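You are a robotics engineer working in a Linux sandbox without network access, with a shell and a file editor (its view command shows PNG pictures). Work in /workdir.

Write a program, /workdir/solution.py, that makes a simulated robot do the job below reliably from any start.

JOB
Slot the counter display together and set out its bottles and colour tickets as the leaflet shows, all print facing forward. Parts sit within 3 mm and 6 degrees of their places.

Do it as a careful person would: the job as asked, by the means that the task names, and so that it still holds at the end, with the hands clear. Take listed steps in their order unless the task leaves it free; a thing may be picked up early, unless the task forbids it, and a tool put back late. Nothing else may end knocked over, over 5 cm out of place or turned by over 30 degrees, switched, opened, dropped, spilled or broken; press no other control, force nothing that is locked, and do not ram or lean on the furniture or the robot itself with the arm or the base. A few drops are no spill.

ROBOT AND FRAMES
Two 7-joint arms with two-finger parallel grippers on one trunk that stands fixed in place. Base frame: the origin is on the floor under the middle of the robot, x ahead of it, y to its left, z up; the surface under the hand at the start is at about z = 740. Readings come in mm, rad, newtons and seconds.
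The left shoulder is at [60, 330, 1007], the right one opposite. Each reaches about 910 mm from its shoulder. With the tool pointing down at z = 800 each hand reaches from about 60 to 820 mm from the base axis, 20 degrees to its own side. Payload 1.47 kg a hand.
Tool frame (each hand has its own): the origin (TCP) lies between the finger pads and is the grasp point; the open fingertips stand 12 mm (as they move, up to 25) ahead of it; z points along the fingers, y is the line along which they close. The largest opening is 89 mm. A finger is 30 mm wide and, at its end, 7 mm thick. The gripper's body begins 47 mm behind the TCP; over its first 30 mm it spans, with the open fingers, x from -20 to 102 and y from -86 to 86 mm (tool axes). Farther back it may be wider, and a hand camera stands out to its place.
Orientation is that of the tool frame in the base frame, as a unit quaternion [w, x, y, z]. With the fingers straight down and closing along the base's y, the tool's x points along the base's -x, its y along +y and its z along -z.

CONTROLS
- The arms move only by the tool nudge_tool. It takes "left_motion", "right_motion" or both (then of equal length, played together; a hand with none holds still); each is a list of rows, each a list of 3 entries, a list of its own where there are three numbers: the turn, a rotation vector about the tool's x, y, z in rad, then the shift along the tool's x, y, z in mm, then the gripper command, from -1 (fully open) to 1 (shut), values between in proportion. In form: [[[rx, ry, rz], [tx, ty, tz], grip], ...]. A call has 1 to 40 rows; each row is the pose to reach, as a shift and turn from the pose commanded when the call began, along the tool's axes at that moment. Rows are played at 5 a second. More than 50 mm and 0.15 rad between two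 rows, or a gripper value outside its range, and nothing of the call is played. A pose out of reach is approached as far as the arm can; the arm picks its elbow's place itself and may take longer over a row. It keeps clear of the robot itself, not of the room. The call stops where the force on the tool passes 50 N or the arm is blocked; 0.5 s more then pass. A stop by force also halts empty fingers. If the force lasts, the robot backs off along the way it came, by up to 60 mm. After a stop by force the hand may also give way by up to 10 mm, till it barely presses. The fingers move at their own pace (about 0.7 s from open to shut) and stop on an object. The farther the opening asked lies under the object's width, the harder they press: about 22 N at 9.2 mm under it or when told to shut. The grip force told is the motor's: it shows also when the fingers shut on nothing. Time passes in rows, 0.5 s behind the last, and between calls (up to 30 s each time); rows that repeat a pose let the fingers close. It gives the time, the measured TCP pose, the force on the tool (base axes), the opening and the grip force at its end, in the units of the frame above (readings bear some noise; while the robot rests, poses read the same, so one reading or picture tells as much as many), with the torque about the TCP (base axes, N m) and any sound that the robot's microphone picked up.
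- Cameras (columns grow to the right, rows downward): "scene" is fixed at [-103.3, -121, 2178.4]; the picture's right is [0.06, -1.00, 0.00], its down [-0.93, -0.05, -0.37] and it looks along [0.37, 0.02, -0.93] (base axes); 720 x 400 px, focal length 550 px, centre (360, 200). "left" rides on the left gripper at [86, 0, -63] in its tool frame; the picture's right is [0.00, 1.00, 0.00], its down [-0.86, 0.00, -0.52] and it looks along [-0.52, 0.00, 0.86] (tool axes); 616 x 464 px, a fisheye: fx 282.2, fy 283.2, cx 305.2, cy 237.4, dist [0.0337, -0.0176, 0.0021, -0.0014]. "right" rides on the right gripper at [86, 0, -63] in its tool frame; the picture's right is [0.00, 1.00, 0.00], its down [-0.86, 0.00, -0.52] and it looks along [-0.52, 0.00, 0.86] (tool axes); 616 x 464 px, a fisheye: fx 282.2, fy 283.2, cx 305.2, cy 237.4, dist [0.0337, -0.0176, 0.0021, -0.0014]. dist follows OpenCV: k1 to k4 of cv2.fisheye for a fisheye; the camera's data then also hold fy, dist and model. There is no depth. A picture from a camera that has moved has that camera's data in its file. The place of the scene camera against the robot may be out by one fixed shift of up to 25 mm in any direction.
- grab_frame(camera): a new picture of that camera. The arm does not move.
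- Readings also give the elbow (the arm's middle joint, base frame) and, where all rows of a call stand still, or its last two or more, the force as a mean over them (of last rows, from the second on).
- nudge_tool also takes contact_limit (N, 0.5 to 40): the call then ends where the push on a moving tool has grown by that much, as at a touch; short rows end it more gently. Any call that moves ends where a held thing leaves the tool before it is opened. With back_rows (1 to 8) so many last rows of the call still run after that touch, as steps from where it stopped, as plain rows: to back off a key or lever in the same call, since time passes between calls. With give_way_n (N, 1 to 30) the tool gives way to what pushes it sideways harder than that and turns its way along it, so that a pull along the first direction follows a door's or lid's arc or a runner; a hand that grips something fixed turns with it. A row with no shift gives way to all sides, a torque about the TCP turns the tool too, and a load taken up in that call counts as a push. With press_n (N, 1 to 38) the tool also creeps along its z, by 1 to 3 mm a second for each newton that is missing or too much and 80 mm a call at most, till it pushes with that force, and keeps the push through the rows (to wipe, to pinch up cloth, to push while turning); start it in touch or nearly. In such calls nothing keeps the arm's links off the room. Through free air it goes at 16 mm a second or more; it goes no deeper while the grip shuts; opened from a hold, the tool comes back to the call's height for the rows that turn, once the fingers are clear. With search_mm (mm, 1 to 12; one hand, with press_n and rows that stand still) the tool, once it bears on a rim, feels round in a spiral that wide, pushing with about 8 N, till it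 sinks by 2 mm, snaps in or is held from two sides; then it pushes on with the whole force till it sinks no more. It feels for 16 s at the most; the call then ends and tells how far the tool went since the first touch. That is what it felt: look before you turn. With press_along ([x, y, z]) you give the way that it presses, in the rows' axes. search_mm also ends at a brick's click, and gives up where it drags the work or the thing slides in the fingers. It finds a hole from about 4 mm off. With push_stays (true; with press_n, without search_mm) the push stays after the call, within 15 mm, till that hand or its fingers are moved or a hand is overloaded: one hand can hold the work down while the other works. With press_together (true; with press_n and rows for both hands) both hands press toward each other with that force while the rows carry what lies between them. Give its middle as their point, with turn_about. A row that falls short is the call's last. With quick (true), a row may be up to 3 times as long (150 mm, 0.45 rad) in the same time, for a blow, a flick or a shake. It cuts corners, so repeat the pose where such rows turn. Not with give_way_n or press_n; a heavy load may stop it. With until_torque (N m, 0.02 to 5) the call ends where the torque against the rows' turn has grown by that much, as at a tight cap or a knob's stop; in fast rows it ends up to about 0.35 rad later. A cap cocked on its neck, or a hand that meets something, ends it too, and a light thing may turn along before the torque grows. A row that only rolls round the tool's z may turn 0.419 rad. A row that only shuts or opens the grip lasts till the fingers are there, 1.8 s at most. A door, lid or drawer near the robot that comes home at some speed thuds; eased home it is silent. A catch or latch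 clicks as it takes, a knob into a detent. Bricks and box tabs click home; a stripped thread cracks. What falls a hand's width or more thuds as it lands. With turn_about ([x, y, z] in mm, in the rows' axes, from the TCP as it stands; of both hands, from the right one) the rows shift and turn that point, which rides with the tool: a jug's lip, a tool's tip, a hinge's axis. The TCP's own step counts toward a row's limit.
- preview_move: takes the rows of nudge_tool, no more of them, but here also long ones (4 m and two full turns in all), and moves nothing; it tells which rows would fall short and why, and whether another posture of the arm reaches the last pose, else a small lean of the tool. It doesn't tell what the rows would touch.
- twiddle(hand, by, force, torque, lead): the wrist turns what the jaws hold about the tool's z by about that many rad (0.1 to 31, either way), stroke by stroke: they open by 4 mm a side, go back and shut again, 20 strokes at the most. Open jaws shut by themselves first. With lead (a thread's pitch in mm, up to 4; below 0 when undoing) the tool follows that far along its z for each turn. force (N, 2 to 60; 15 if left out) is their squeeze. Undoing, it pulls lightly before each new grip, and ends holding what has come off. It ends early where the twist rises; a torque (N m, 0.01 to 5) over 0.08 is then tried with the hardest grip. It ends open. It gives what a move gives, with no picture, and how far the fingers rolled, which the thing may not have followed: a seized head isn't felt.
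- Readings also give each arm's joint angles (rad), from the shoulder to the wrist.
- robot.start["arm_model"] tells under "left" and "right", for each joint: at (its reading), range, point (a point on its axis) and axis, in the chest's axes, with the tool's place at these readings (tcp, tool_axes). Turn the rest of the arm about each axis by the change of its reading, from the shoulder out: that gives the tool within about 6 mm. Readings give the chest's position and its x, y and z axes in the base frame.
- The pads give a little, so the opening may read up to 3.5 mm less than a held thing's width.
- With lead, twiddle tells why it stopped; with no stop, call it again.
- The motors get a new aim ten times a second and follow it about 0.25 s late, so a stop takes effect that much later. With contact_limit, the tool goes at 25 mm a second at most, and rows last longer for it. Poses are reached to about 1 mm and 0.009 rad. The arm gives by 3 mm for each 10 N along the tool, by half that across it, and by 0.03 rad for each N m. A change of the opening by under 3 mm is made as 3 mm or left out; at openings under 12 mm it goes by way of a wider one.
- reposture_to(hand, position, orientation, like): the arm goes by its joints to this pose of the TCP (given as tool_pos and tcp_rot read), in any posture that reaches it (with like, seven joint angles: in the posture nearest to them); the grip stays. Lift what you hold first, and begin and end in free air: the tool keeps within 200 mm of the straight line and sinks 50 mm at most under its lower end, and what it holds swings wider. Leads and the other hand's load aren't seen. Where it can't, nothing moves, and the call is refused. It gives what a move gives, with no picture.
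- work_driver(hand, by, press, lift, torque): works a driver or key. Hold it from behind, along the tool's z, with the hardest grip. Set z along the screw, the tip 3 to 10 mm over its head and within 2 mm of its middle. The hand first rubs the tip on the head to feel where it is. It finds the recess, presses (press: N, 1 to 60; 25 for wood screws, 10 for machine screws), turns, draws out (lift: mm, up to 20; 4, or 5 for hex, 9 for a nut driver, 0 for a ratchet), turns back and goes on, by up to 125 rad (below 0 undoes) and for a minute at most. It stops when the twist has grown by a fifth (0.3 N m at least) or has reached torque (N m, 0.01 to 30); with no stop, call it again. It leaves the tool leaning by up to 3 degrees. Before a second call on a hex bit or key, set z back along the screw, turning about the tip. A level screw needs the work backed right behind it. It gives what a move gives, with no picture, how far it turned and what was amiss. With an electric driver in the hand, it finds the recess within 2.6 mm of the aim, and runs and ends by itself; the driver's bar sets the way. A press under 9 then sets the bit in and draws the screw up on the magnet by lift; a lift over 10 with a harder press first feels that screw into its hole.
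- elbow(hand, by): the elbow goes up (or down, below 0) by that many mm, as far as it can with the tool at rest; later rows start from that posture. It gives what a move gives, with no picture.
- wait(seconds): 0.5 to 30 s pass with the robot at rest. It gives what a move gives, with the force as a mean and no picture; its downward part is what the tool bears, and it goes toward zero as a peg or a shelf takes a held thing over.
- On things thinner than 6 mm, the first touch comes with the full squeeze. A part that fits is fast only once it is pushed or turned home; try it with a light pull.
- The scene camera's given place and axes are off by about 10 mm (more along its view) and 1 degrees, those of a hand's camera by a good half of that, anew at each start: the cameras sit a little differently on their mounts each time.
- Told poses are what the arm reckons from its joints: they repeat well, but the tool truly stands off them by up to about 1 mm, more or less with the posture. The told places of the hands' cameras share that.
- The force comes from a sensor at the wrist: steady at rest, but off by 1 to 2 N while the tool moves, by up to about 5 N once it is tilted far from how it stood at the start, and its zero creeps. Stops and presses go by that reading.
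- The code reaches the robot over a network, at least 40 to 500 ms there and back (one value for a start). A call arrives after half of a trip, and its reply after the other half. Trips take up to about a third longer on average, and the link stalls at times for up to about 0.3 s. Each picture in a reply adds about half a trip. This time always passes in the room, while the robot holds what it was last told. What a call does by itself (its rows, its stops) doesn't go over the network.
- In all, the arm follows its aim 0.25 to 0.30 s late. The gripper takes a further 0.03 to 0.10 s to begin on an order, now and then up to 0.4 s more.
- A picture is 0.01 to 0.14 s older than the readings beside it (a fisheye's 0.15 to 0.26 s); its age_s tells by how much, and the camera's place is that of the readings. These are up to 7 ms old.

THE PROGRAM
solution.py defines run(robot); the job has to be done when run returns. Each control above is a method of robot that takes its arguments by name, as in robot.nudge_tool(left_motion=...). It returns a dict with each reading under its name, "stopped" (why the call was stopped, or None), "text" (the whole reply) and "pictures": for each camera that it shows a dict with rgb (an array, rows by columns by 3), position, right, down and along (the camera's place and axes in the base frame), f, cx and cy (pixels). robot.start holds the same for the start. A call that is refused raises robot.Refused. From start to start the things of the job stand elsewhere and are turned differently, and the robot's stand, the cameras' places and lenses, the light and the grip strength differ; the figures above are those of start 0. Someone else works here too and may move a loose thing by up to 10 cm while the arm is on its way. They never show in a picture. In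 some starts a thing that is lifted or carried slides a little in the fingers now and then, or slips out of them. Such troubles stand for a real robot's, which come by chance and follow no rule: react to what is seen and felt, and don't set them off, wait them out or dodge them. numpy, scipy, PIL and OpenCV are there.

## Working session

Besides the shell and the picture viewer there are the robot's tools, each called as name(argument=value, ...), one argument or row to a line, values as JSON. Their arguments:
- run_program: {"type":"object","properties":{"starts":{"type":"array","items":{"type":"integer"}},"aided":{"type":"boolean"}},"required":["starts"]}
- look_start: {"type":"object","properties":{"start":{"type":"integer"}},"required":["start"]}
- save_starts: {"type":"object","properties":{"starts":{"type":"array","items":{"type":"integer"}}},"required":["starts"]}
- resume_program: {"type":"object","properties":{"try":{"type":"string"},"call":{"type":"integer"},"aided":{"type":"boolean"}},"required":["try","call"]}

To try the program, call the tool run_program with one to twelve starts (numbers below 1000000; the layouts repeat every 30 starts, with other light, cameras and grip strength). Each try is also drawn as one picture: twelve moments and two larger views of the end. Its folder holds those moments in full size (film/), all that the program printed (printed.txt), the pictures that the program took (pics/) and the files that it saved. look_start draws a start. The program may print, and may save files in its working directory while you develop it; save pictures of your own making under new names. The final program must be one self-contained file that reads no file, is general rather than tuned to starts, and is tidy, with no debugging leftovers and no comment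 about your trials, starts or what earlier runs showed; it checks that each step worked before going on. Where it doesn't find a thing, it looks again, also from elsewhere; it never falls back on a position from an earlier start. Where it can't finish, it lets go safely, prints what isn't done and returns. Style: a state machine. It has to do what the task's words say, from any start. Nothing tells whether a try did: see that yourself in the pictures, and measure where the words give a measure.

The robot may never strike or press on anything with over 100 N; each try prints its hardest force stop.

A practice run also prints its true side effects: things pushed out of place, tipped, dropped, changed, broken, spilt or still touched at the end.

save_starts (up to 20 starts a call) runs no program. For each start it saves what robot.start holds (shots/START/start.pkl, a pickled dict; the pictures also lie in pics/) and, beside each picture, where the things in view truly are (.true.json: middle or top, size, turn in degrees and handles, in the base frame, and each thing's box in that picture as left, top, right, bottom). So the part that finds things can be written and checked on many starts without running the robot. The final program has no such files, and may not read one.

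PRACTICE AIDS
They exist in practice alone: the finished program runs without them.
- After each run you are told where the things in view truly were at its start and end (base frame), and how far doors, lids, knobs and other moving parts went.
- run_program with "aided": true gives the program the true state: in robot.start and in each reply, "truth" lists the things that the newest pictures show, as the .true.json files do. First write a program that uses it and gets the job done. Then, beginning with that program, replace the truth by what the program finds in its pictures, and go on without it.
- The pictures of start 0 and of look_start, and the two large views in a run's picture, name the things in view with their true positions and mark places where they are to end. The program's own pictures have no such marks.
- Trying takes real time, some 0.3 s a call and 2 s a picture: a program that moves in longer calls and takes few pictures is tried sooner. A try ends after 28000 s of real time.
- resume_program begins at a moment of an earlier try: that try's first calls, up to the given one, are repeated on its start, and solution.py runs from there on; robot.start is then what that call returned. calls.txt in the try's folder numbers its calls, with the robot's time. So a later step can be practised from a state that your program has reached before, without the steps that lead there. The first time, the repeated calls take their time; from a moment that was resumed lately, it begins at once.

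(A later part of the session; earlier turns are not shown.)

```bash
cd /workdir; cat src/d_plan.py
```

```text
# ---------------------------------------------------------------- places and grasps

class Place:
    """Where a thing goes: its seat in the base's frame, and the things that take it there.

    stages are the heights over the seat at which it has to find its way into something, each with
    the direction in which it can miss: 'x', 'y' or 'xy'. entries are the points of the two side
    panels that it meets first.
    """

    def __init__(self, thing, seat, stages, takers=(), entry=None, final=True):
        self.thing, self.seat, self.stages, self.takers, self.entry, self.final = thing, seat, stages, takers, entry, final
        self.depth, self.tries = stages[0][0] if stages else 0, 0 if final else 1

    def goal(self, base):
        """The seat as the takers stand now."""
        nominal = base.pose @ self.seat
        if self.entry:
            left, right = (carried(inverse(nominal) @ panel.pose, self.entry) for panel in self.takers)
            middle = (left + right) / 2
            yaw = np.degrees(np.arctan2(right[0] - left[0], left[1] - right[1]))
            return nominal @ shift(middle[0], middle[1], middle[2] - self.depth) @ turn('z', yaw)
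        if self.takers and self.takers[0].kind == 'tier':
            pockets = carried(self.takers[0].pose, [(0, y, 12 - POCKET_DEPTH) for y in COLUMNS])
            nominal[:3, 3] = pockets[np.linalg.norm(pockets - nominal[:3, 3], axis=1).argmin()]
        return nominal

    def misfit(self, base):
        """How far the thing is from its seat, in mm and in degrees."""
        off = inverse(base.pose @ self.seat) @ self.thing.pose
        period = 360 / len(spins(self.thing))
        twist = abs((heading(off) + period / 2) % period - period / 2) if period > 90 else 0
        axis = np.array([(0, 0, 0), (0, 0, self.thing.shape.height / 2)])
        return np.linalg.norm(carried(off, axis) - axis, axis=1).min(), max(twist, np.degrees(np.arccos(min(1, off[2, 2]))))

    def is_filled(self, base):
        distance, angle = self.misfit(base)
        return distance < 2.8 and angle < 5.5


class Grasp:
    """A way to hold a thing: the arm, the tool's pose on the thing, and the poses at both ends.

    spin is the thing's turn about its upright at the goal, or None if the grasp only serves to hand it over.
    An odd grasp is none of those by which the thing is usually carried.
    """

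    def __init__(self, arm, cost, grip, width, opening, odd, tilt=0, spin=None):
        self.arm, self.cost, self.grip, self.width, self.opening = arm, cost, grip, width, opening
        self.odd, self.tilt, self.spin = odd, tilt, spin

    def taking(self, thing):
        return thing.pose @ self.grip @ turn('x', self.tilt)

    def way(self, thing):
        """The direction from which the hand comes to take the thing."""
        return -self.taking(thing)[:3, 2] if thing.astray else UP

    def hand(self, opening, *distances):
        """The hand's boxes on the thing, drawn back by each of the distances."""
        return joined(*[placed(backed(self.grip, distance), hand_boxes(opening)) for distance in distances])

    def stand_off(self, thing, other):
        """How far the hand has to draw back to be well clear of the thing and of the other grasp's hand."""
        both = joined(thing.shape.boxes, other.hand(other.width, 0))
        return next((far for far in range(40, 150, 10) if clearance(self.hand(self.opening, far), both) >= 22), 150)

    def giving(self, goal):
        return goal @ turn('z', self.spin) @ self.grip


def pinch(point, yaw, lean, width):
    """The tool's pose with the pads on the vertical through point, their lowest corner level with it."""
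    pose = attitude(yaw, lean)
    along = -np.clip(lean, -45, 45) / 5
    corner = min((pose[:3, :3] @ [x - along, 0, 0])[2] for x in (-15, 15))
    return frame(np.array(point, float) - [0, 0, corner]) @ pose @ shift(-along, 0, -tip_length(width))


def hold_cost(thing, grip, width):
    """How badly the pads hold a plate: little of it between them, or its weight far to one side."""
    pads = np.array([(x, 0, tip_length(width) - z) for x in around(12, 6) for z in np.arange(3, 38, 6)])
    touching = carried(grip, pads)
    touching = touching[inside(touching, thing.shape.boxes)]
    if len(touching) < 9 or clearance(placed(grip, hand_boxes(width)[8:]), thing.shape.boxes) < 4:
        return np.inf
    lever = np.linalg.norm((touching.mean(0) - thing.shape.middle)[:2])
    return (len(pads) / len(touching) - 1) + (lever / 40) ** 2


def grips(thing):
    """Yields (cost, tool's pose on the thing, width there, opening to come and go with)."""
    height, leans = thing.shape.height, (0, 10, -10, 20, -20, 30, -30, 40, 50, 60, 72, 85)
    if thing.kind in ('panel', 'strip'):
        if thing.kind == 'panel':
            width, yaws, points = 6, (0, 180), [(x, 0, z) for x in (-2, 10, 22) for z in (46, 58)]
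        else:
            bites = {32: (26, 22), 44: (32, 25), 160: (40, 55, 28)}[round(height)]
            width, yaws, points = 4, (90, 270), [(0, y, height - bite) for y in around(75, 15) for bite in bites]
        for point, yaw, lean in itertools.product(points, yaws, leans):
            grip = pinch(point, yaw, lean, width)
            yield hold_cost(thing, grip, width) + (lean / 30) ** 2, grip, width, width + (22 if height > 150 else 14)
    elif thing.kind == 'tier':
        inner = np.sqrt(POCKET_RADIUS[thing.colour] ** 2 - 15 ** 2)
        for side, y, yaw in itertools.product((-1, 1), COLUMNS, (90, 270)):
            yield (y / 50) ** 2, pinch((side * (25 + inner) / 2, y, 12.8 - POCKET_DEPTH), yaw, 0, 25 - inner), 25 - inner, 33 - inner
    elif thing.kind == 'ticket':
        for x, (yaw, lean) in itertools.product((-3, -8), ((0, -8), (0, -14), (0, -22), (180, 30), (180, 40))):
            yield (lean / 25) ** 2 + (x / 8) ** 2, pinch((x, 0, TICKET_DEPTH + 3), yaw, lean, 34), 34, 42
    else:
        for yaw, lean in itertools.product(range(0, 360, 15), (0, 12, -12, 22, -22, 32, 42, 52)):
            grip = pinch((0, 0, height - CAP_HEIGHT), yaw, lean, 2 * CAP_RADIUS)
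            yield ((lean - 12) / 30) ** 2, grip, 2 * CAP_RADIUS, 2 * CAP_RADIUS + 16


def body_grips(bottle):
    """Grips on a bottle's body, like those of grips(); the best come from the side that is on top."""
    up, width = np.degrees(np.arctan2(bottle.pose[2, 1], bottle.pose[2, 0])), bottle.diameter
    for share, aside, (yaw, sign), lean in itertools.product(
            (.3, .55, .65), range(0, 360, 60), ((0, 1), (180, -1)), (45, 55, 65, 73, 80, 88, 110, 135)):
        past = (11 - 15 * abs(np.cos(np.radians(lean)))) / np.sin(np.radians(lean))
        grip = shift(0, 0, share * bottle.shape.height) @ attitude(up + aside + yaw, sign * lean) @ shift(0, 0, past - tip_length(width))
        yield (min(lean, 90) / 60) ** 2 + 1 - share + bool(aside), grip, width, width + 18


@functools.cache
def side_grips(shape):
    """Grips from all sides, by the faces or from edge to edge, like those of grips()."""
    found, pads = [], np.array([(x, 0, tip_length(18) - z) for x in around(17.5, 2.5) for z in np.arange(-2.25, 38, 1.5)])
    proper = (abs(pads[:, 0]) < 14) & (pads[:, 2] < tip_length(18))
    for side in shift(0, 0, shape.height / 2) @ SIDES:
        boxes = placed(inverse(side), shape.boxes)
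        low, high = boxes[:, 0] - extents(boxes), boxes[:, 0] + extents(boxes)
        depths = {max(high[:, 2].max() - bite, low[:, 2].min() + .6) for bite in (12, 28, 45)}
        for x, z, lean in itertools.product(np.linspace(low[:, 0].min(), high[:, 0].max(), 11), depths, (0, 20, -20, 40, -40)):
            points = carried(pinch((x, 0, z), 0, lean, 18), pads)
            over = ((points[:, None] >= low) & (points[:, None] <= high))[..., ::2].all(2)
            near, far = low[over.any(0), 1].min(initial=999), high[over.any(0), 1].max(initial=-999)
            patch = points[proper & (over & (low[:, 1] < near + .5)).any(1) & (over & (high[:, 1] > far - .5)).any(1), ::2]
            if len(patch) >= 5 and far - near < 72:
                grip, width = side @ pinch((x, (near + far) / 2, z), 0, lean, far - near), far - near
                if clearance(placed(grip, joined(hand_boxes(width + 16), hand_boxes(width + 1)[8:])), shape.boxes) > 3:
                    lever = np.linalg.norm(patch.mean(0) - carried(inverse(side), shape.middle)[::2])
                    strain = shape.weight * lever / np.linalg.norm(patch - patch.mean(0), axis=1).mean()
                    found.append((25 / len(patch) + (strain / 9) ** 2 + (lean / 35) ** 2, grip, width, width + 16))
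    return found


def spins(thing):
    """Turns about its own upright that leave a thing looking the same."""
    return {'bottle': range(0, 360, 15), 'tier': (0, 180)}.get(thing.kind, (0,))


def perch(arm, pose, height, obstacles, opening, gap, way=UP):
    """A pose about height over another, a little to the front if need be, with room all round; or None."""
    for back, more in ((0, 0), (18, 0), (0, 25), (18, 25), (0, 60), (0, 110)):
        there = arm.eased(shift(-back, 0, 0) @ raised(pose, height + more, way))
        if arm.strain(there) < np.inf and arm.gap(there, obstacles, opening) >= gap:
            return there
    return None


class Planner:
    """Finds the least awkward grasps that are in reach and have room, both at a thing and at its goal."""

    def __init__(self, arms, place, goal, obstacles):
        self.arms, self.thing, self.goal, self.depth, self.obstacles = arms, place.thing, goal, place.depth, obstacles
        thing, self.known = self.thing, {}
        self.grips = [(*grip, False) for grip in grips(thing) if grip[0] < np.inf]
        if thing.astray or thing.lies():
            self.grips += [(*grip, True) for grip in (body_grips(thing) if thing.kind == 'bottle' else side_grips(thing.shape))]
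        self.costs, self.poses, _, _, odd = map(np.array, zip(*self.grips))
        self.no_start = np.where(~odd & (thing.kind == 'bottle' and thing.lies()), np.inf, 0)
        self.no_end = np.where(odd & (place.final or thing.kind not in ('bottle', 'ticket')), np.inf, 0)

    def grasp(self, arm, index, cost, tilt=0, spin=None):
        return Grasp(arm, self.costs[index] + cost, *self.grips[index][1:], tilt, spin)

    def reach(self, arm, poses, lift):
        measure = arm.effort if self.thing.astray else arm.strain
        return np.maximum(measure(poses), measure(raised(poses, lift))) + (np.maximum(0, -arm.side * poses[:, 1, 3]) / 130) ** 2

    def take_costs(self, arm):
        """How awkward each grip is at the thing, and the tilt that makes it least so."""
        tilts = np.array({'strip': (0, 2, -2, 4, -4), 'tier': (0, 3, -3, 6, -6, 10, -10)}.get(self.thing.kind, (0,)))
        tilts = tilts[:1] if self.thing.astray else tilts
        costs = np.array([self.reach(arm, self.thing.pose @ self.poses @ turn('x', tilt), 14) + abs(tilt) for tilt in tilts]) / 2
        return costs.min(0) + self.no_start, tilts[costs.argmin(0)]

    def give_costs(self, arm, spin):
        return self.reach(arm, self.goal @ turn('z', spin) @ self.poses, self.depth + 18) + self.no_end

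    def tightness(self, arm, pose, opening, way=UP):
        """How little room a hand has on its way to a pose; where it feels its way, it may touch at the end."""
        key = arm, pose.round(1).tobytes(), opening, way is UP
            around_it = joined(self.obstacles, *[grown(other.boxes(other.rest), 30) for other in self.arms if other is not arm])
            gaps = [clearance(arm.boxes(raised(pose, height, way), opening), around_it) for height in (0, 16, 34) + (6,) * (way is not UP)]
            possible = min(gaps) >= (-2.5 if way is UP else -1) and arm.strain(arm.eased(raised(pose, 50, way))) < np.inf
            self.known[key] = (max(0, 7 - min(gaps[way is not UP:])) / 2) ** 2 if possible else np.inf

    def room_to_take(self, grasp):
        return self.tightness(grasp.arm, grasp.taking(self.thing), grasp.opening, grasp.way(self.thing))

    def room_to_give(self, grasp):
        return self.tightness(grasp.arm, grasp.giving(self.goal), grasp.width + 5)

    def direct(self, count):
        """The best grasps that bring the thing to its goal with one hand."""
        options, best = [], []
        for arm in self.arms:
            takes, tilts = self.take_costs(arm)
            for spin in spins(self.thing):
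                costs = takes + self.give_costs(arm, spin)
                options += [self.grasp(arm, k, costs[k], tilts[k], spin) for k in np.nonzero(costs < np.inf)[0]]
        for grasp in options:
            grasp.cost += abs(wrapped(heading(grasp.giving(self.goal)) - heading(grasp.taking(self.thing)))) / 150
        for grasp in sorted(options, key=lambda grasp: grasp.cost):
            if len(best) >= count and grasp.cost >= best[count - 1].cost:
                break
            grasp.cost += self.room_to_give(grasp)
            grasp.cost += self.room_to_take(grasp) if grasp.cost < np.inf else 0
            if grasp.cost < np.inf:
                best = sorted(best + [grasp], key=lambda grasp: grasp.cost)
        return best[:count]

    def offers(self):
        """For each arm, easy poses in which to hold a thing out, and how awkward they are; low ones count as better."""
        chance, offers = np.random.default_rng(0), {}
        for arm in self.arms:
            poses = np.tile(np.eye(4), (20000, 1, 1))
            poses[:, :3, :3] = Rotation.from_quat(chance.normal(size=(20000, 4))).as_matrix()
            poses[:, :3, 3] = chance.uniform((340, -140, 860), (640, 140, 1100), (20000, 3))
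            poses[0] = arm.pose
            costs = np.maximum(arm.effort(poses), arm.effort(backed(poses, 55))) + (poses[:, 2, 3] - 860) / 100
            costs[0] -= 2
            offers[arm] = poses[costs < 7], costs[costs < 7]
        return offers

    def meeting(self, giver, taker, bound=np.inf):
        """How awkward it is to pass the thing from one grasp to another, and the thing's best pose for it."""
        gap = clearance(giver.hand(giver.width, 0), taker.hand(taker.opening, 0, 25))
        gap = min(gap, clearance(giver.hand(giver.width + 10, 0, 25), taker.hand(taker.width, 0))) if gap > 2 else gap
        if gap <= 2:
            return np.inf, None
        poses, costs = self.offers[giver.arm]
        poses = poses @ inverse(giver.grip)
        costs = costs + taker.arm.effort(poses @ taker.grip) + (max(0, 14 - gap) / 5) ** 2
        best = costs.argsort()[:min(8, (costs < bound).sum())]
        ways = [(grasp, grasp.stand_off(self.thing, other)) for grasp, other in ((giver, taker), (taker, giver)) if len(best)]
        for k in best:
            if all(grasp.arm.effort(backed(poses[k] @ grasp.grip, far)) < 9 for grasp, far in ways):
                one, two = ([grasp.arm.boxes(backed(poses[k] @ grasp.grip, back), grasp.opening) for back in (0, far)] for grasp, far in ways)
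                if (clearance(joined(*one, *two, placed(poses[k], self.thing.shape.boxes)), self.obstacles) > 24
                        and min(clearance(one[0][-4:], two[0]), clearance(one[0], two[0][-4:])) > 25):
                    return costs[k], poses[k]
        return np.inf, None

    def relays(self, count, held=None):
        """The best chains of grasps that bring the thing to its goal from hand to hand, by a random search."""
        chance, best, draws = np.random.default_rng(0), [], 2000

        def drawn(arm, costs, turns=(None,)):
            odds = np.exp(-(self.costs + costs) / 2.5).ravel()
            picks = chance.choice(len(odds), draws, p=odds / odds.sum()) if odds.any() else ()
            grasps = {k: self.grasp(arm, k % len(self.costs), costs.flat[k], 0, turns[k // len(self.costs)]) for k in set(picks)}
            return [grasps[k] for k in picks]

        for length, arms in itertools.product((2, 3), (self.arms, self.arms[::-1])):
            if held and held.arm is not arms[0] or length == 3 and best and best[0][0] < 18:
                continue
            last, turns = arms[1 - length % 2], spins(self.thing)
            firsts = [held] * draws if held else drawn(arms[0], self.take_costs(arms[0])[0])
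            middles = [drawn(arms[1], 0 * self.costs)] * (length - 2)
            lasts = drawn(last, np.array([self.give_costs(last, spin) for spin in turns]), turns)
            for chain in dict.fromkeys(zip(firsts, *middles, lasts)):
                cost, bound = sum(grasp.cost for grasp in chain) + 3 * (length - 2), best[count - 1][0] if len(best) >= count else 50
                cost += self.room_to_take(chain[0]) if cost < bound and not held else 0
                cost += self.room_to_give(chain[-1]) if cost < bound else 0
                for giver, taker in zip(chain, chain[1:]):
                    cost += self.meeting(giver, taker, bound - cost)[0] if cost < bound else 0
                if cost < bound:
                    best = sorted(best + [(cost, chain)], key=lambda result: result[0])
        DEV.relays(best[:count])  #DEV
        return [chain for _, chain in best[:count]]


def viewpoints(arm, focus, azimuth, slope, distance, roll=None):
    """Tool poses whose camera sees the focus, best first: looking along azimuth, slope degrees down."""
    wish = carried(turn('z', azimuth) @ turn('y', slope), (1, 0, 0))
    roll, leeway, options = (arm.posture(arm.pose)[3], 150, []) if roll is None else (roll, 12, [])
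    for yaw, lean in itertools.product(range(0, 360, 15), (-48, -36, -24, -12, 0, 15, 30, 45, 60)):
        pose = attitude(yaw, lean)
        for aside, dip in itertools.product((0, -22, 22), (-15, 3)):
            ray = carried(pose @ turn('y', dip) @ turn('x', aside), (0, 0, 1))
            off = np.degrees(np.arccos(min(1, ray @ wish)))
            for scale in (1, 1.25, 1.55, 1.95) if off < 42 else ():
                there = frame(focus - ray * distance * scale - pose[:3, :3] @ CAMERA_PLACE) @ pose
                options.append(((off / 14) ** 2 + (aside / 30) ** 2 + .4 * (dip > 0) + 4 * (scale - 1), there))
    costs, poses = map(np.array, zip(*options))
    costs += 2.5 * arm.strain(poses) + abs(arm.posture(poses)[3] - roll) / leeway
    return poses[costs.argsort()[:np.isfinite(costs).sum()]]
```

```bash
cd /workdir; cat src/c_arm.py; cat src/dev.py
```

```text
# ---------------------------------------------------------------- the arms

class Trouble(Exception):
    """A step did not work as planned."""


DOWN = frame(axes=np.diag([-1., 1, -1]))
CAMERA_PLACE = np.array([86., 0, -63])
UPPER_ARM, FOREARM, STRETCH_LIMIT, ELBOW_PLAY = 297.7, 351.2, 645., 55.
TRAVEL_GAP, TRAVEL_STEP, SAG = 12., 32., 24.
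PALM = blocks((-22, 35, -54, 54, -80, -46), (-37, 37, -50, 50, -150, -80), (-58, -33, -25, 25, -118, -80),
              (73, 112, -14, 14, -97, -62), (35, 112, -12, 12, -160, -90), (-46, 46, -56, 46, -305, -150))


def attitude(yaw, lean=0.):
    """The tool pointing down, leaning about its closing axis (above 0 lifts the camera) and turned."""
    return turn('z', yaw) @ turn('y', lean) @ DOWN


def tip_length(opening):
    return np.sqrt(55 ** 2 - (opening / 2 - 9) ** 2) - 29.9


def hand_boxes(opening):
    """The hand in the tool's frame; the first four boxes are the fingers' ends."""
    half, tip = opening / 2, tip_length(opening)
    swing = np.arcsin((half - 9) / 55) + np.radians(28)
    wide, high = 36.5 + 51 * np.sin(swing), 51 * np.cos(swing) - 91
    parts = [(15, half, half + 7, tip - 12, tip), (16, half, half + 12.5, tip - 38, tip - 12),
             (10, half + 2, half + 22, tip - 52, tip - 38), (16, half + 4, half + 33, -76, tip - 52),
             (8, 20, (half + 33 + wide) / 2, -80, (tip - 54 + high + 9) / 2), (8, 20, wide, -95, high + 8)]
    return joined(blocks(*[(-x, x, s * a, s * b, c, d) for x, a, b, c, d in parts for s in (-1, 1)]), PALM)


def line(start, end, step, spin=None):
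    """Evenly spaced poses after start up to end; spin is the turn about the vertical on the way."""
    spin = wrapped(heading(end) - heading(start)) if spin is None else spin
    first, last = ((turn('z', -heading(pose)) @ pose)[:3, :3] for pose in (start, end))
    tilt, way = Rotation.from_matrix(first.T @ last).as_rotvec(), end[:3, 3] - start[:3, 3]
    count = int(max(np.linalg.norm(way) / step, (abs(np.radians(spin)) + np.linalg.norm(tilt)) / .11)) + 1
    return [frame(start[:3, 3] + way * s) @ turn('z', heading(start) + spin * s) @ frame(axes=first) @ screw(np.r_[0, 0, 0, tilt * s])
            for s in np.arange(1, count + 1) / count]


class Link:
    """The robot's controls, with the newest readings kept."""

    def __init__(self, robot):
        self.robot, self.reading = robot, robot.start

    def call(self, control, **arguments):
        try:
            reply = getattr(self.robot, control)(**arguments)
        except self.robot.Refused as refusal:
            raise Trouble(f'{control} was refused: {refusal}')
        if 'left_tool_pos' in reply:
            self.reading = reply
        DEV.call(control, arguments, reply)  #DEV
        return reply


class Arm:
    """One arm: its readings, what it can reach, the room it takes up, and its moves."""

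    def __init__(self, link, name):
        self.link, self.name, self.side = link, name, 1 if name == 'left' else -1
        self.model = {key: np.array(value) for key, value in link.robot.start['arm_model'][name].items()}
        self.chest = frame(link.reading['chest position'])
        self.shoulder = carried(self.chest, self.model['point'][0])
        self.camera = Camera(link.robot.start['pictures'][name])
        self.rest = frame(self.shoulder + [265, 0, 110]) @ attitude(180)
        self.asked_opening, self.asked_axes = 89., self.pose[:3, :3]
        self.load, self.grip, self.width, self.sag, self.snags = None, None, 0., 0., []

    def read(self, key):
        return self.link.reading[f'{self.name}_{key}']

    @property
    def pose(self):
        w, x, y, z = self.read('tcp_rot')
        return frame(self.read('tool_pos'), Rotation.from_quat([x, y, z, w]).as_matrix())

    @property
    def aim(self):
        """Where the tool is, turned as it was last asked to be."""
        return frame(self.read('tool_pos'), self.asked_axes)

    @property
    def angles(self):
        return np.array(self.read('joint angles'))

    def joints(self, pose):
        """The arm with its elbow on top: the tool's root, the wrist, the elbow, and the forearm's two axes."""
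        tool = pose[..., :3, 2]
        cuff = pose[..., :3, 3] - 247 * tool
        forearm = unit(cuff - self.shoulder) + [0, 0, .3]
        for _ in range(5):
            wrist = cuff - 76 * square_to(tool, forearm)
            along = unit(wrist - self.shoulder)
            span, up = dot(wrist - self.shoulder, along), square_to(along, np.array([0, 0, 1]))
            ahead = (span ** 2 + UPPER_ARM ** 2 - FOREARM ** 2) / (2 * span)
            height = np.sqrt(np.maximum(UPPER_ARM ** 2 - ahead ** 2, 0))
            slope = np.arctan2(height, span - ahead) + .2225
            forearm = along * np.cos(slope) - up * np.sin(slope)
        return cuff, wrist, self.shoulder + along * ahead + up * height, forearm, -along * np.sin(slope) - up * np.cos(slope)

    def posture(self, pose):
        """The arm's stretch, and the wrist's twist, bend and roll; the roll cannot pass 0 or 360 degrees."""
        cuff, wrist, _, forearm, under = self.joints(pose)
        x, y, z = (pose[..., :3, k] for k in range(3))
        twist, bend = (np.arccos(np.clip(cosine, -1, 1)) for cosine in (dot(square_to(forearm, z), under), dot(forearm, z)))
        roll = np.arctan2(dot(wrist - cuff, y), dot(wrist - cuff, x)) % (2 * np.pi)
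        return np.linalg.norm(wrist - self.shoulder, axis=-1), *(np.degrees(angle[..., 0]) for angle in (twist, bend, roll))

    def off_limits(self, pose):
        """Whether the hand would be too near the trunk or over the shoulder, or where it has lately been stopped."""
        place = pose[..., :3, 3]
        cuff = place - 247 * pose[..., :3, 2]
        near = (place[..., 0] < 200) | (cuff[..., 0] < 130) | (np.linalg.norm((cuff - self.shoulder)[..., :2], axis=-1) < 140)
        return near | (np.linalg.norm(place[..., None, :] - np.reshape(self.snags, (-1, 3)), axis=-1) < 20).any(-1)

    def strain(self, pose):
        """How awkward a pose is; infinite where the arm cannot take it."""
        stretch, twist, bend, roll = self.posture(pose)
        slack = 180 - abs(roll - 180)
        possible = (stretch > 160) & (stretch < STRETCH_LIMIT) & (twist < 85) & (bend > 10) & (slack > 14) & ~self.off_limits(pose)
        excesses = (stretch - 612) / 16, (260 - stretch) / 40, (twist - 45) / 20, (30 - bend) / 10, (40 - slack) / 14
        return np.where(possible, (np.maximum(excesses, 0) ** 2).sum(0), np.inf)[()]

    def effort(self, pose):
        """The strain, and more where the tool is turned far from pointing down or the wrist is folded back."""
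        excesses = (pose[..., 2, 2] + .55) / .22, (abs(pose[..., 2, 1]) - .4) / .3, (self.posture(pose)[2] - 90) / 10
        return self.strain(pose) + (np.maximum(excesses, 0) ** 2).sum(0) + np.where(pose[..., 2, 2] > -.05, np.inf, 0)

    def bearing(self, point):
        return np.degrees(np.arctan2(point[1] - self.shoulder[1], point[0] - self.shoulder[0]))

    def eased(self, pose):
        """The pose, tilted toward the shoulder if that brings it into reach."""
        toward = self.bearing(pose[:3, 3])
        for degrees in (0, 2, 4, 7, 10, 14, 18):
            tilted = frame(pose[:3, 3]) @ turn('z', toward) @ turn('y', -degrees) @ turn('z', -toward) @ frame(axes=pose[:3, :3])
            if self.posture(tilted)[0] < STRETCH_LIMIT - 3:
                return tilted
        return pose

    def links(self, tool, wrist, elbow, play=0.):
        """Boxes round the wrist, the forearm, the upper arm, and the elbow's housing, which stands out to the side."""
        cuff, out = tool[:3, 3] - 247 * tool[:3, 2], self.side * unit(np.cross(elbow - self.shoulder, wrist - self.shoulder))
        hinge, housing = self.side * unit(np.cross(tool[:3, 2], cuff - wrist)), elbow + out * (68 + play / 2)
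        return joined(bar(cuff, wrist, hinge, 140, 92), bar(wrist + 24 * hinge, elbow + 24 * hinge, hinge, 156, 95),
                      bar(elbow, self.shoulder, out, 130 + 2 * play, 110), bar(housing, housing + .2 * (wrist - elbow), out, 136 + play, 96))

    def links_at(self, angles):
        tool, points, _ = self.chain(angles)
        return self.links(tool, points[4], points[3])

    def boxes(self, pose=None, opening=None):
        """The hand and arm as they stand, or as they would stand at a pose."""
        links = self.links_at(self.angles) if pose is None else self.links(pose, *self.joints(pose)[1:3], ELBOW_PLAY / 2)
        return joined(placed(self.pose if pose is None else pose, hand_boxes(self.read('opening') if opening is None else opening)), links)

    def gap(self, pose, obstacles, opening=None, some=slice(None)):
        """The room that the arm, or some of its boxes, would have at a pose; a load may hang lower by its sag."""
        load = [placed(raised(pose, -sag) @ inverse(self.grip), self.load.shape.boxes) for sag in (0, self.sag)] if self.load else []
        return clearance(joined(self.boxes(pose, opening)[some], *load), obstacles)

    def go(self, goal, obstacles, opening=None):
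        """Goes to the goal if there is a clear way, and tells whether there was."""
        legs = self.route(goal, obstacles, max(self.read('opening'), opening or 0))
        if legs:
            self.asked_opening = opening or self.asked_opening
            self.follow(legs, obstacles)
        return bool(legs)

    def route(self, goal, obstacles, opening):
        """Legs of poses that lead to the goal clear of the obstacles, or None."""
        start = self.pose
        _, twist, bend, roll = self.posture(start)
        most_twist, least_bend, least_slack = max(92, twist + 3), min(8, bend - 2), min(12, 178 - abs(roll - 180))

        def gap(pose):
            return self.gap(pose, obstacles, opening)

        def leg(first, last, step=TRAVEL_STEP):
            """The straight way between two poses; it may be as tight as they are only near them."""
            spin = wrapped(heading(last) - heading(first))
            spin += 360 * round((self.posture(last)[3] - self.posture(first)[3] - spin) / 360)
            poses = line(first, last, step, spin)
            stretch, twist, bend, roll = self.posture(np.array(poses))
            possible = (stretch > 155) & (stretch < STRETCH_LIMIT + 3) & (twist < most_twist) & (bend > least_bend)
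            possible[1:] &= ~self.off_limits(np.array(poses))[1:]
            if not possible.all() or abs(roll - 180).max() > 180 - least_slack or abs(np.diff(roll)).max(initial=0) > 30:
                return None
            before, after = gap(first) - 2, gap(last) - 2
            clear = all(gap(pose) >= min(TRAVEL_GAP, before + k, after + len(poses) - k) for k, pose in enumerate(poses[:-1]))
            return poses if clear else None

        def exits(pose):
            """Chains of ever higher poses that lead away from a pose."""
            chains = [[pose]]
            for height in (30, 35, 40, 45, 50, 60):
                last = chains[-1][-1]
                higher = max((self.eased(shift(-back, 0, height) @ last) for back in (0, 12)), key=lambda pose: min(gap(pose), 16))
                if gap(higher) < min(TRAVEL_GAP, gap(last) - 1) or not leg(last, higher):
                    break
                chains.append(chains[-1] + [higher])
            return chains

        def stitched(up, vias, down):
            stops = [up[-1], *vias, down[-1]]
            rise, fall = ([pose for a, b in zip(chain, chain[1:]) for pose in line(a, b, 20)] for chain in (up, down[::-1]))
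            return [poses for poses in (rise, *map(leg, stops, stops[1:]), fall) if poses]

        ups, downs = ([chain for chain in chains if gap(chain[-1]) >= TRAVEL_GAP] or chains[-1:] for chains in map(exits, (start, goal)))
        pairs = sorted(itertools.product(ups, downs), key=lambda pair: len(pair[0] + pair[1]) + abs(pair[0][-1][2, 3] - pair[1][-1][2, 3]) / 60)
        for up, down in pairs[:16] + pairs[16:][-1:]:
            if leg(up[-1], down[-1]):
                return stitched(up, [], down)
        chance, outward, inward = np.random.default_rng(0), *([(chain, []) for chain in chains[::-2]] for chains in (ups, downs))
        for count in range(120):
            place = chance.dirichlet((1, 1, 1)) @ np.array([start, goal, self.rest])[:, :3, 3] + chance.normal(0, 30 + count, 3)
            via = frame((*place[:2], chance.uniform(930, 1200))) @ attitude(self.bearing(place) + chance.uniform(40, 320))
            if self.strain(via) < 3 and gap(via) >= TRAVEL_GAP:
                out = next(((up, vias + [via]) for up, vias in outward[:7] if leg((up + vias)[-1], via)), None)
                back = next(((down, [via] + vias) for down, vias in inward[:7] if leg(via, (vias + down[-1:])[0])), None)
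                if out and back:
                    return stitched(out[0], out[1] + back[1][1:], back[0])
                outward, inward = outward + [out] * bool(out), inward + [back] * bool(back)
        return None

    def play(self, poses, **options):
        """Sends poses as rows. Returns why the arm stopped early, or None."""
        while poses:
            origin = self.pose
            if apart(origin, frame(axes=self.asked_axes))[1] < .7:
                origin[:3, :3] = self.asked_axes
            rows = [unscrew(inverse(origin) @ pose) for pose in poses[:40]]
            rows = list(itertools.takewhile(lambda row: np.linalg.norm(row[3:]) < 1.9, rows))
            command = float(np.clip(1 - 2 * self.asked_opening / 89, -1, 1))
            motion = [[row[3:].tolist(), row[:3].tolist(), command] for row in rows]
            stopped = self.link.call('nudge_tool', **{f'{self.name}_motion': motion}, **options)['stopped']
            self.asked_axes = (self.pose if stopped else poses[len(rows) - 1])[:3, :3]
            if self.load:
                self.load.pose = self.pose @ inverse(self.grip)
                if not self.holds():
                    raise Trouble(f'the {self.load.name} left the fingers')
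            if stopped:
                return stopped
            distance, angle = apart(self.pose, poses[len(rows) - 1])
            if distance > 10 or angle > 2.5:
                return 'it fell short'
            poses = poses[len(rows):]
        return None

    def holds(self):
        return self.read('opening') > max(1.5, self.width - 6)

    def chain(self, angles):
        """The tool's pose, and a point and the axis of each joint, at some joint angles."""
        pose, points, axes = self.chest, [], []
        for point, axis, angle in zip(self.model['point'], self.model['axis'], angles - self.model['at']):
            points.append(carried(pose, point))
            axes.append(pose[:3, :3] @ axis)
            pose = pose @ frame(point) @ screw(np.r_[0, 0, 0, axis * angle]) @ frame(-point)
        return pose @ frame(self.model['tcp'], self.model['tool_axes'].T), np.array(points), np.array(axes)

    def nearer(self, angles, goal, free=np.ones(7)):
        """The least change of the free joints that brings the tool to the goal, to first order."""
        pose, points, axes = self.chain(angles)
        miss = np.r_[(goal - pose)[:3, 3] / 300, unscrew(goal @ inverse(pose))[3:]]
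        change = np.linalg.pinv(np.hstack([np.cross(axes, pose[:3, 3] - points) / 300, axes]) * free[:, None], .003).T @ miss
        return angles + change / max(1, abs(change).max() / .4)

    def swing(self, angles):
        """How far the elbow has left its place on top; at 1 it has used up its play."""
        pose, points, _ = self.chain(angles)
        return max(np.linalg.norm(self.joints(pose)[2] - points[3]) / ELBOW_PLAY, abs(angles[2]))

    def playable(self, poses, obstacles):
        """How many of the poses the arm can pass before its elbow swings out too far, or toward an obstacle."""
        angles = self.angles
        most, least = max(.85, self.swing(angles) + .2), min(15, clearance(self.links_at(angles)[1:], obstacles) - 1)
        for count, pose in enumerate(poses):
            angles = self.nearer(self.nearer(angles, pose), pose)
            if self.swing(angles) > most or clearance(self.links_at(angles)[1:], obstacles) < least:
                return count
        return len(poses)

    def raise_elbow(self, obstacles):
        """Brings the elbow back on top, with the tool kept still if it has little room."""
        if self.gap(self.pose, obstacles, some=slice(-3)) > 25:
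            self.straighten(self.aim)
        else:
            self.link.call('elbow', hand=self.name, by=300)

    def follow(self, legs, obstacles):
        """Plays legs through free air, stopping to raise the elbow where it would swing out."""
        for poses in legs:
            while poses:
                count = self.playable(poses, obstacles)
                if count < len(poses) and self.swing(self.angles) > (.5 if count else .2):
                    self.raise_elbow(obstacles)
                    count = self.playable(poses, obstacles)
                stopped = self.play(poses[:max(count, 1)])
                if stopped:
                    reached = np.argmin([apart(pose, self.pose)[0] for pose in poses])
                    self.snags.append(poses[min(reached + 1, len(poses) - 1)][:3, 3])
                    raise Trouble(f'the {self.name} arm did not get through: {stopped}')
                poses = poses[max(count, 1):]
        if self.swing(self.angles) > .3 and abs(self.angles[6]) > 2.6:
            self.raise_elbow(obstacles)

    def feel(self, goal, force, step=2.):
        """Moves gently toward the goal. Returns whether something was met."""
        return self.play(line(self.pose, goal, step), contact_limit=force) is not None

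    def settle(self, goal):
        """Goes to the goal with a fading wobble, which keeps the wrist's joints from sticking short of it."""
        wobble = [goal @ screw(np.r_[0, 0, 0, .6 * size, .6 * size, size]) for size in (.024, -.018, .013, -.009, .006, -.003, 0)]
        if self.play(line(self.pose, goal, 10) + wobble):
            raise Trouble(f'the {self.name} hand met something')

    def set_fingers(self, opening, pose=None):
        self.asked_opening = opening
        self.play([self.aim if pose is None else pose] * 4)

    def straighten(self, pose):
        """Goes to a pose in free air by the joints, so that the elbow ends up on top."""
        _, _, bend, roll = self.posture(pose)
        like = np.radians([-self.side * self.bearing(self.joints(pose)[1]), -15, 0, 115, 0, bend, self.side * (roll - 180)])
        for _ in range(14):
            like = self.nearer(like, pose, np.arange(7) != 2)
        x, y, z, w = Rotation.from_matrix(pose[:3, :3]).as_quat().tolist()
        try:
            self.link.call('reposture_to', hand=self.name, position=pose[:3, 3].tolist(), orientation=[w, x, y, z], like=like.tolist())
        except Trouble:
            self.link.call('elbow', hand=self.name, by=300)
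        self.asked_axes = self.pose[:3, :3]


import pickle, time
class Dev:
    def __init__(s):
        s.f=None; s.n=0; s.clock=0; s.calls=0; s.truth=[]; s.k=0; s.t0=time.time(); s.job=None; s.save=True; s.snaps={}
    def note(s,*a):
        if s.f is None: s.f=open('log.txt','w'); s.c=open('calls.log','w')
        print(f'{s.clock:4.0f} #{s.calls}',*[str(x).replace('np.float64','') for x in a],file=s.f,flush=True)
    def call(s,control,args,r):
        s.calls+=1; s.clock=r.get('clock',s.clock)
        if s.f is None: s.note('begin')
        if r.get('truth') is not None and control=='grab_frame': s.truth=r['truth'] if not isinstance(r['truth'],dict) else r['truth'].get('things',[])
        if control=='grab_frame':
            s.n+=1; s.last_pic=r['pictures'][args['camera']]
            return
        h=args.get('hand') or ('left' if 'left_motion' in args else 'right')
        if control!='wait': print(s.calls,s.clock,control,h,len(args.get(h+'_motion',[])),args.get('contact_limit'),r[h+'_tool_pos'],r[h+'_joint angles'],r[h+'_elbow'],'F',r[h+'_wrist_force'],r[h+'_ft_torque'],r[h+'_opening'],r['stopped'],file=s.c,flush=True)
        if r['stopped'] and 'as much as was asked' not in r['stopped']: s.note('STOP',r['stopped'][:100])
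        for line in r['text'].split('\n'):
            if 'sound' in line or 'thud' in line or 'click' in line: s.note('SOUND',line)
    def state(s,job,state):
        s.job=job
        if s.save and job.room is not None: s.snapshot(job,state)
        if state.__name__ in('approach','search','recover','back_off','survey','review','stop','put_back','present','receive'): s.note('==',state.__name__,job.place.thing.name if job.place else '','real',round(time.time()-s.t0))
    def snapshot(s,job,state):
        p,g=job.place,job.grasp
        d=dict(state=state.__name__,n=s.n,k=s.k,calls=s.calls,things={t.name:{k:v for k,v in vars(t).items() if k!='shape'} for t in [job.base,*job.things]},tries=[q.tries for q in job.places],
               arms=[dict({k:v for k,v in vars(a).items() if k not in('link','camera','load','model','chest','shoulder')},load=a.load and a.load.name,camera=vars(a.camera)) for a in job.arms],
               place=None if p is None else job.places.index(p) if p in job.places else dict(vars(p),thing=p.thing.name,takers=()),
               grasp=g and dict(vars(g),arm=g.arm.name),job={k:v for k,v in vars(job).items() if isinstance(v,(int,float,bool,np.ndarray))})
        s.snaps[s.calls]=d
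        with open('states.pkl','ab') as f: pickle.dump(d,f)
    def restore(s,job,d):
        by={t.name:t for t in [job.base,*job.things]}
        for n,v in d['things'].items(): vars(by[n]).update({k:x for k,x in v.items() if k!='last_place'})
        for q,n in zip(job.places,d['tries']): q.tries=n
        for a,v in zip(job.arms,d['arms']):
            v=dict(v); vars(a.camera).update(v.pop('camera')); v.pop('rest',0); v['load']=by.get(v['load']); vars(a).update(v)
        p=d['place']
        if isinstance(p,int): job.place=job.places[p]
        elif p: job.place=Place(by[p['thing']],p['seat'],p['stages'],final=False); vars(job.place).update(dict(p,thing=by[p['thing']]))
        if d['grasp']: job.grasp=Grasp.__new__(Grasp); vars(job.grasp).update(dict(d['grasp'],arm=getattr(job,d['grasp']['arm'])))
        vars(job).update(d['job']); job.room=d['job'].get('room',job.base.pose); s.calls=d['calls']; return getattr(job,d['state'])
    def views(s,views):
        for k,v in enumerate(views): v.index=s.n-len(views)+k+1
    def true(s,thing):
        key={'panel':'panel','bottle':thing.name.split()[0]+' dummy','tier':thing.colour,'ticket':'ticket'}.get(thing.kind) or thing.name.split()[-1 if 'rail' in thing.name else 0]
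        c=carried(thing.pose,(0,0,thing.shape.height/2)); T=[t for t in s.truth if key in t['name']]
        if not T: return ''
        t=min(T,key=lambda t:np.linalg.norm(c-t['centre'])); return f"err {(c-t['centre']).round(1)} tilt {t['tilt']}"
    def where(s,job,thing):
        if thing.pose is None: return 'None'
        k=inverse(job.base.pose)@thing.pose
        return f"{k[:3,3].round(1)} r{np.degrees(unscrew(k)[3:]).round(1)} {s.true(thing)}"
    def found(s,job,thing,shares): s.note('found',thing.name,[float(x) for x in shares],s.where(job,thing))
    def dump(s,job,tag,views,things,extra=None):
        if not s.save: return
        s.k+=1
        d=dict(views=[dict(index=v.index,told=v.told,mount=v.camera.mount,balance=v.camera.balance,error=v.error,robot=v.robot_boxes,hand='left' if v.camera is job.left.camera else 'right') for v in views],
               poses={t.name:t.pose for t in [job.base,*job.things]},things=[t.name for t in things],extra=extra,reading={k:v for k,v in job.link.reading.items() if k not in('pictures','truth','text')})
        pickle.dump(d,open(f'f{s.k:03d}_{tag}.pkl','wb'))
    def calibrated(s,job,share,close,wide):
        s.note('cal',round(share,2),len(close),len(wide),job.base.pose[:3,3].round(2),(unscrew(job.base.pose)[3:]*1e3).round(1),*[(unscrew(a.camera.mount)*[1,1,1,1e3,1e3,1e3]).round(1) for a in job.arms],'view err',np.array([unscrew(v.error)*[1,1,1,1e3,1e3,1e3] for v in close+wide]).std(0).round(2))
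        s.dump(job,'survey',close+wide,[job.base]+[t for t in job.things if t.pose is not None])
    def fitted(s,job,tag,views,things,share,before):
        t=things[0]; s.dump(job,tag,views,things,before)
        d=unscrew(inverse(before)@t.pose)
        s.note(f'f{s.k}',tag,len(views),round(share,2),'moved',d[:3].round(1),np.degrees(d[3:]).round(1),s.where(job,t) if tag!='held' else s.true(t),*[f'{o.name[0]}:{np.degrees(unscrew(o.pose)[3]):.1f}' for o in things[1:] if o.kind=='panel'])
    def plan(s,job,g,goal,grasps):
        t=job.place.thing; s.note('plan',t.name,grasps.index(g),round(g.cost,1),g.arm.name,g.grip[:3,3].round(),round(heading(g.taking(t))),g.spin is not None and round(heading(g.giving(goal))),g.width,'odd'*bool(g.odd),'lean',round(apart(attitude(heading(g.grip)),g.grip)[1]),g.tilt)
    def relays(s,best):
        for c,ch in best[:1]: s.note('relay',[round(c,1) for c,_ in best],*[f"{g.arm.name[0]}({g.cost:.1f}) w{g.width:.0f} {g.grip[:3,3].round()} z{g.grip[:3,2].round(1)};" for g in ch])
        if not best: s.note('NOTE no relay')
    def review(s,job,views):
        s.dump(job,'review',views,[t for t in job.things if t.pose is not None]); out=[]
        for t in job.things:
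            if t.pose is not None:
                p=t.pose; h,c=fit(views,{t:LOOSE/2},job.solids,(4,2.5,2))[t]; out.append(f"{t.name}:{h/max(c,1):.2f}/{c}/{job.place_of(t).misfit(job.base)[0]:.1f}"); t.pose=p
        s.note(f'review f{s.k}',*out)
    def lowered(s,job,height,offset,met):
        arm=job.grasp.arm; d=unscrew(inverse(job.target)@job.place.thing.pose)
        if met or height<0: s.note('  low',round(height,1),offset.round(1),'MET' if met else '',job.stand().round(1),(d[3:]*1e3).round())
    def finish(s,job):
        s.note('END',[t.name for t in job.things if not t.done],'troubles',job.troubles,'pics',s.n,'real',round(time.time()-s.t0))
DEV=Dev(); np.set_printoptions(suppress=True,linewidth=250)
RESUME=None
def resumed(robot):
    import base64,zlib
    d=pickle.loads(zlib.decompress(base64.b64decode(RESUME)))
    robot.start.setdefault('arm_model',d['arm_model']); robot.start['pictures']={h:{'rgb':np.random.randint(150,170,(40,40,3))} for h in('left','right')}
    job=Job(robot); first=DEV.restore(job,d); return job,first
```

```bash
cd /workdir; cat w/lg.sh; bash w/lg.sh 020_100 | cut -c1-260 | head -90
```

```text
#!/bin/bash
# brief log: only odd things
python3 - "$@" <<'P'
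import sys,re,glob
run=sys.argv[1]; d=run if '/' in run else sorted(glob.glob('/workdir/runs/%s*start%s'%tuple(run.split('_'))))[0]
L=open(d+'/log.txt').read().split('\n'); cur=''; low=0; last=None; rep=0
def out(s):
    global last,rep
    k=re.sub(r'^\s*\d+ #\d+ ','',s)
    if k==last: rep+=1; return
    if rep: print(f'    (x{rep} more)'); rep=0
    last=k; print(s[:175])
for l in L:
    w=l.split()
    if len(w)<3: continue
    k=w[2]
    if k=='low':
        if 'MET' in l: low+=1
        continue
    if k=='==' :
        if low>4: out(f'     [{cur}: {low} contacts]')
        low=0
        if w[3]=='approach': cur=' '.join(w[4:-2])
        if w[3] in('search','put_back'): out(l)
        continue
    if k=='found':
        sh=[float(x) for x in re.search(r'\[(.*?)\]',l).group(1).split(',') if x.strip()] or [0]
        e=re.search(r'err \[(.*?)\]',l)
        if max(sh)<.55 or (e and 'ticket' not in l and max(abs(float(x)) for x in e.group(1).split())>2.5): out(l)
    elif re.match(r'f\d+',k):
        e=re.search(r'err \[(.*?)\]',l); m=re.search(r'moved \[(.*?)\] \[(.*?)\]',l)
        mv=max(abs(float(x)) for x in m.group(1).split()); rt=max(abs(float(x)) for x in m.group(2).split())
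        if float(w[5])<.4 or (e and 'ticket' not in cur and max(abs(float(x)) for x in e.group(1).split())>2.5) or mv>4 or rt>3: out(l.replace(' moved',' '+cur+' mv'))
    elif k=='misfit':
        if float(w[3])>2 or float(w[4])>2.5: out(l+' '+cur)
    elif k in('TROUBLE','STOP','END','SOUND','NOTE'): out(l)
P
 336 #154 STOP stopped in row 5 (left hand): the held thing left the tool; the commanded pose is now the measured o
 336 #154 TROUBLE the middle rail left the fingers
 351 #162 == search middle rail real 771
 377 #174 found middle rail [0.37, -0.88] [-19.9 290.7  -3.9] r[133.1  -0.2 120.9] 
 398 #183 NOTE no relay
 398 #183 TROUBLE there is no way to grasp the middle rail
 408 #185 NOTE no relay
 408 #185 TROUBLE there is no way to grasp the middle rail
 408 #185 NOTE no relay
 408 #185 TROUBLE there is no way to grasp the middle rail
 408 #185 NOTE no relay
 408 #185 TROUBLE there is no way to grasp the middle rail
 408 #185 NOTE no relay
 408 #185 TROUBLE there is no way to grasp the middle rail
 408 #185 NOTE no relay
 408 #185 TROUBLE there is no way to grasp the middle rail
 408 #185 NOTE no relay
 408 #185 TROUBLE there is no way to grasp the middle rail
 408 #185 NOTE no relay
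 408 #185 TROUBLE there is no way to grasp the middle rail
 408 #185 TROUBLE there is no way to grasp the rear rail
    (x8 more)
 408 #185 TROUBLE there is no room for the header sign
    (x8 more)
 577 #253 f18 held 3 0.85 cream tier mv [-0.2  0.1 -4.6] [ 2.9 -0.3 -0.1]  l:0.0 r:0.5
 719 #327 STOP stopped in row 8 (right hand): the held thing left the tool; the commanded pose is now the measured 
 719 #327 SOUND heard: thud
 719 #327 TROUBLE the tall amber bottle left the fingers
 725 #329 == search tall amber bottle real 1242
 981 #455 NOTE no relay
 981 #455 TROUBLE there is no way to grasp the tall amber bottle
 995 #458 NOTE no relay
 995 #458 TROUBLE there is no way to grasp the tall amber bottle
 995 #458 NOTE no relay
 995 #458 TROUBLE there is no way to grasp the tall amber bottle
 995 #458 NOTE no relay
 995 #458 TROUBLE there is no way to grasp the tall amber bottle
 995 #458 NOTE no relay
 995 #458 TROUBLE there is no way to grasp the tall amber bottle
 995 #458 NOTE no relay
 995 #458 TROUBLE there is no way to grasp the tall amber bottle
 995 #458 NOTE no relay
 995 #458 TROUBLE there is no way to grasp the tall amber bottle
 995 #458 NOTE no relay
 995 #458 TROUBLE there is no way to grasp the tall amber bottle
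1436 #675 STOP stopped in row 4 (right hand): the held thing left the tool; the commanded pose is now the measured 
1436 #675 TROUBLE the white ticket left the fingers
1458 #685 == search white ticket real 2199
1546 #719 f56 hover 1 0.39 white ticket mv [0.2 1.  0.2] [ 0.   0.7 -0.3] [-83.7 -25.5  -1.4] r[ 0.   0.8 -0.3] 
1554 #723 NOTE back off white ticket
1560 #726 == search white ticket real 2309
1740 #800 f59 close 8 0.41 white ticket mv [-0.1  0.5  4.6] [-6.5  7.  -7.7] [ 116.2 -187.1  -16.3] r[ 45.4 -30.1  12.8] 
1760 #810 found white ticket [0.28, 0.18, 0.14, 0.44, -0.4] None
1798 #827 found white ticket [0.44, 0.31, 0.24, 0.18, -0.66] [-66.1 185.9 113.4] r[37.9 70.3 59.5] 
1878 #857 f62 close 8 0.47 white ticket mv [1.7 2.5 0.3] [4.5 0.2 1.7] [-66.6 188.6 114.9] r[42.4 72.7 58.4] 
1893 #866 found white ticket [0.28, 0.33, 0.3, 0.47, -0.59] [ 20.4 127.7   8.8] r[ -89.1   20.  -104.9] 
1969 #896 f64 close 8 0.52 white ticket mv [ -1.5 -18.7  20.9] [-53.8  -4.2  20.7] [ 33.9 146.8  24.2] r[-111.8   86.3  -77.8] 
2037 #922 f66 hover 1 0.39 white ticket mv [-0.7 -0.5 -0.5] [-0.   1.1  0.1] [-84.8 -20.2   1.2] r[-0.   2.7 -0.8] 
2044 #926 NOTE back off white ticket
2050 #929 == search white ticket real 2840
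2120 #961 found white ticket [0.16, 0.24, 0.22, 0.43, 0.06] None
2215 #998 f69 close 8 0.61 white ticket mv [  1.5 -11.2  -2.9] [   5.2  -69.3 -159.1] [-103.1  -60.5   -7.8] r[24.7  5.2  0.2] 
2248 #1014 found white ticket [0.22, 0.27, 0.32, 0.51, -0.39] [-84.  -26.2  -8. ] r[ 0.  -0.4 -0.2] 
2273 #1022 NOTE back off white ticket
2277 #1024 == search white ticket real 3064
2334 #1051 found white ticket [0.21, 0.26, 0.54, -0.32] None
2379 #1068 found white ticket [0.31, 0.38, 0.37, 0.52, -0.64] [ 111.7 -145.2  -10.5] r[ 71.  -36.7  26.7] 
2437 #1091 f74 close 8 0.42 white ticket mv [ 0.6 -8.4 -3.1] [-25.1   5.4  -9.4] [ 118.1 -144.5  -16.7] r[ 48.  -29.8  13.1] 
2456 #1101 found white ticket [0.24, 0.18, 0.21, 0.46, -0.52] [-89.  -65.4 239.2] r[151.3   7.  -35.4] 
2521 #1129 found white ticket [0.31, 0.24, 0.33, 0.25, -0.64] [-294.2  125.4  154.1] r[ 54.4  -8.8 169.5] 
2651 #1191 found white ticket [0.35, 0.37, 0.26, 0.46, -0.43] None
2696 #1213 found white ticket [0.29, 0.31, 0.36, 0.47, -0.65] [ 103.  -210.2   -1.7] r[-118.2  -23.3  -45.9] 
2764 #1237 f79 close 9 0.43 white ticket mv [ 4.5 -0.8  1.9] [-15.4  -7.2   7.2] [ 106.6 -208.2    1.1] r[-135.9  -14.   -39.2] 
2785 #1247 found white ticket [0.28, 0.25, 0.22, 0.42, -0.41] None
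2829 #1261 found white ticket [0.27, 0.22, 0.23, 0.16, -0.44] [46.9 71.1 96.7] r[116.2 -24.5  41.5] 
2917 #1289 f82 close 9 0.47 white ticket mv [ 4.7 -8.6 -4.9] [-14.1  -5.4 -13.7] [53.6 79.8 96.2] r[105.7 -17.4  23.4] 
2992 #1329 TROUBLE the black ticket does not go in
     [black ticket: 8 contacts]
3086 #1375 == search black ticket real 4027
3142 #1401 found white ticket [0.18, 0.2, 0.26, 0.22, 0.54, 0.06] None
3187 #1418 found white ticket [0.36, 0.39, 0.53, -0.58] [ 113.8 -179.4  -15.9] r[-34.4 -31.  -10.6] 
3268 #1453 found white ticket [0.21, 0.25, 0.26, 0.13, 0.28, -0.66] [-89.4 -74.9 236.4] r[-66.2  27.1  18.2] 
3316 #1472 f91 close 8 0.4 black ticket mv [  0.4 -17.4  22. ] [-64.2  -0.   -0.1] [-76.6 -61.1 257.2] r[-128.3   15.6   35.2] 
3333 #1481 found white ticket [0.33, 0.26, 0.29, 0.22, 0.36, -0.55] [-306.6   94.3  137.4] r[-82.8  28.4  26.5] 
3442 #1534 f93 close 8 0.42 black ticket mv [0.6 0.5 9.1] [  -0.2   -2.9 -179.5] [-306.1  103.4  137.3] r[ -35.4 -104.8 -109.2] 
3461 #1543 found white ticket [0.31, 0.28, 0.25, 0.23, 0.48, -0.49] None
3495 #1559 NOTE no relay
3495 #1559 TROUBLE there is no way to grasp the middle rail
3521 #1561 NOTE no relay
3521 #1561 TROUBLE there is no way to grasp the middle rail
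```

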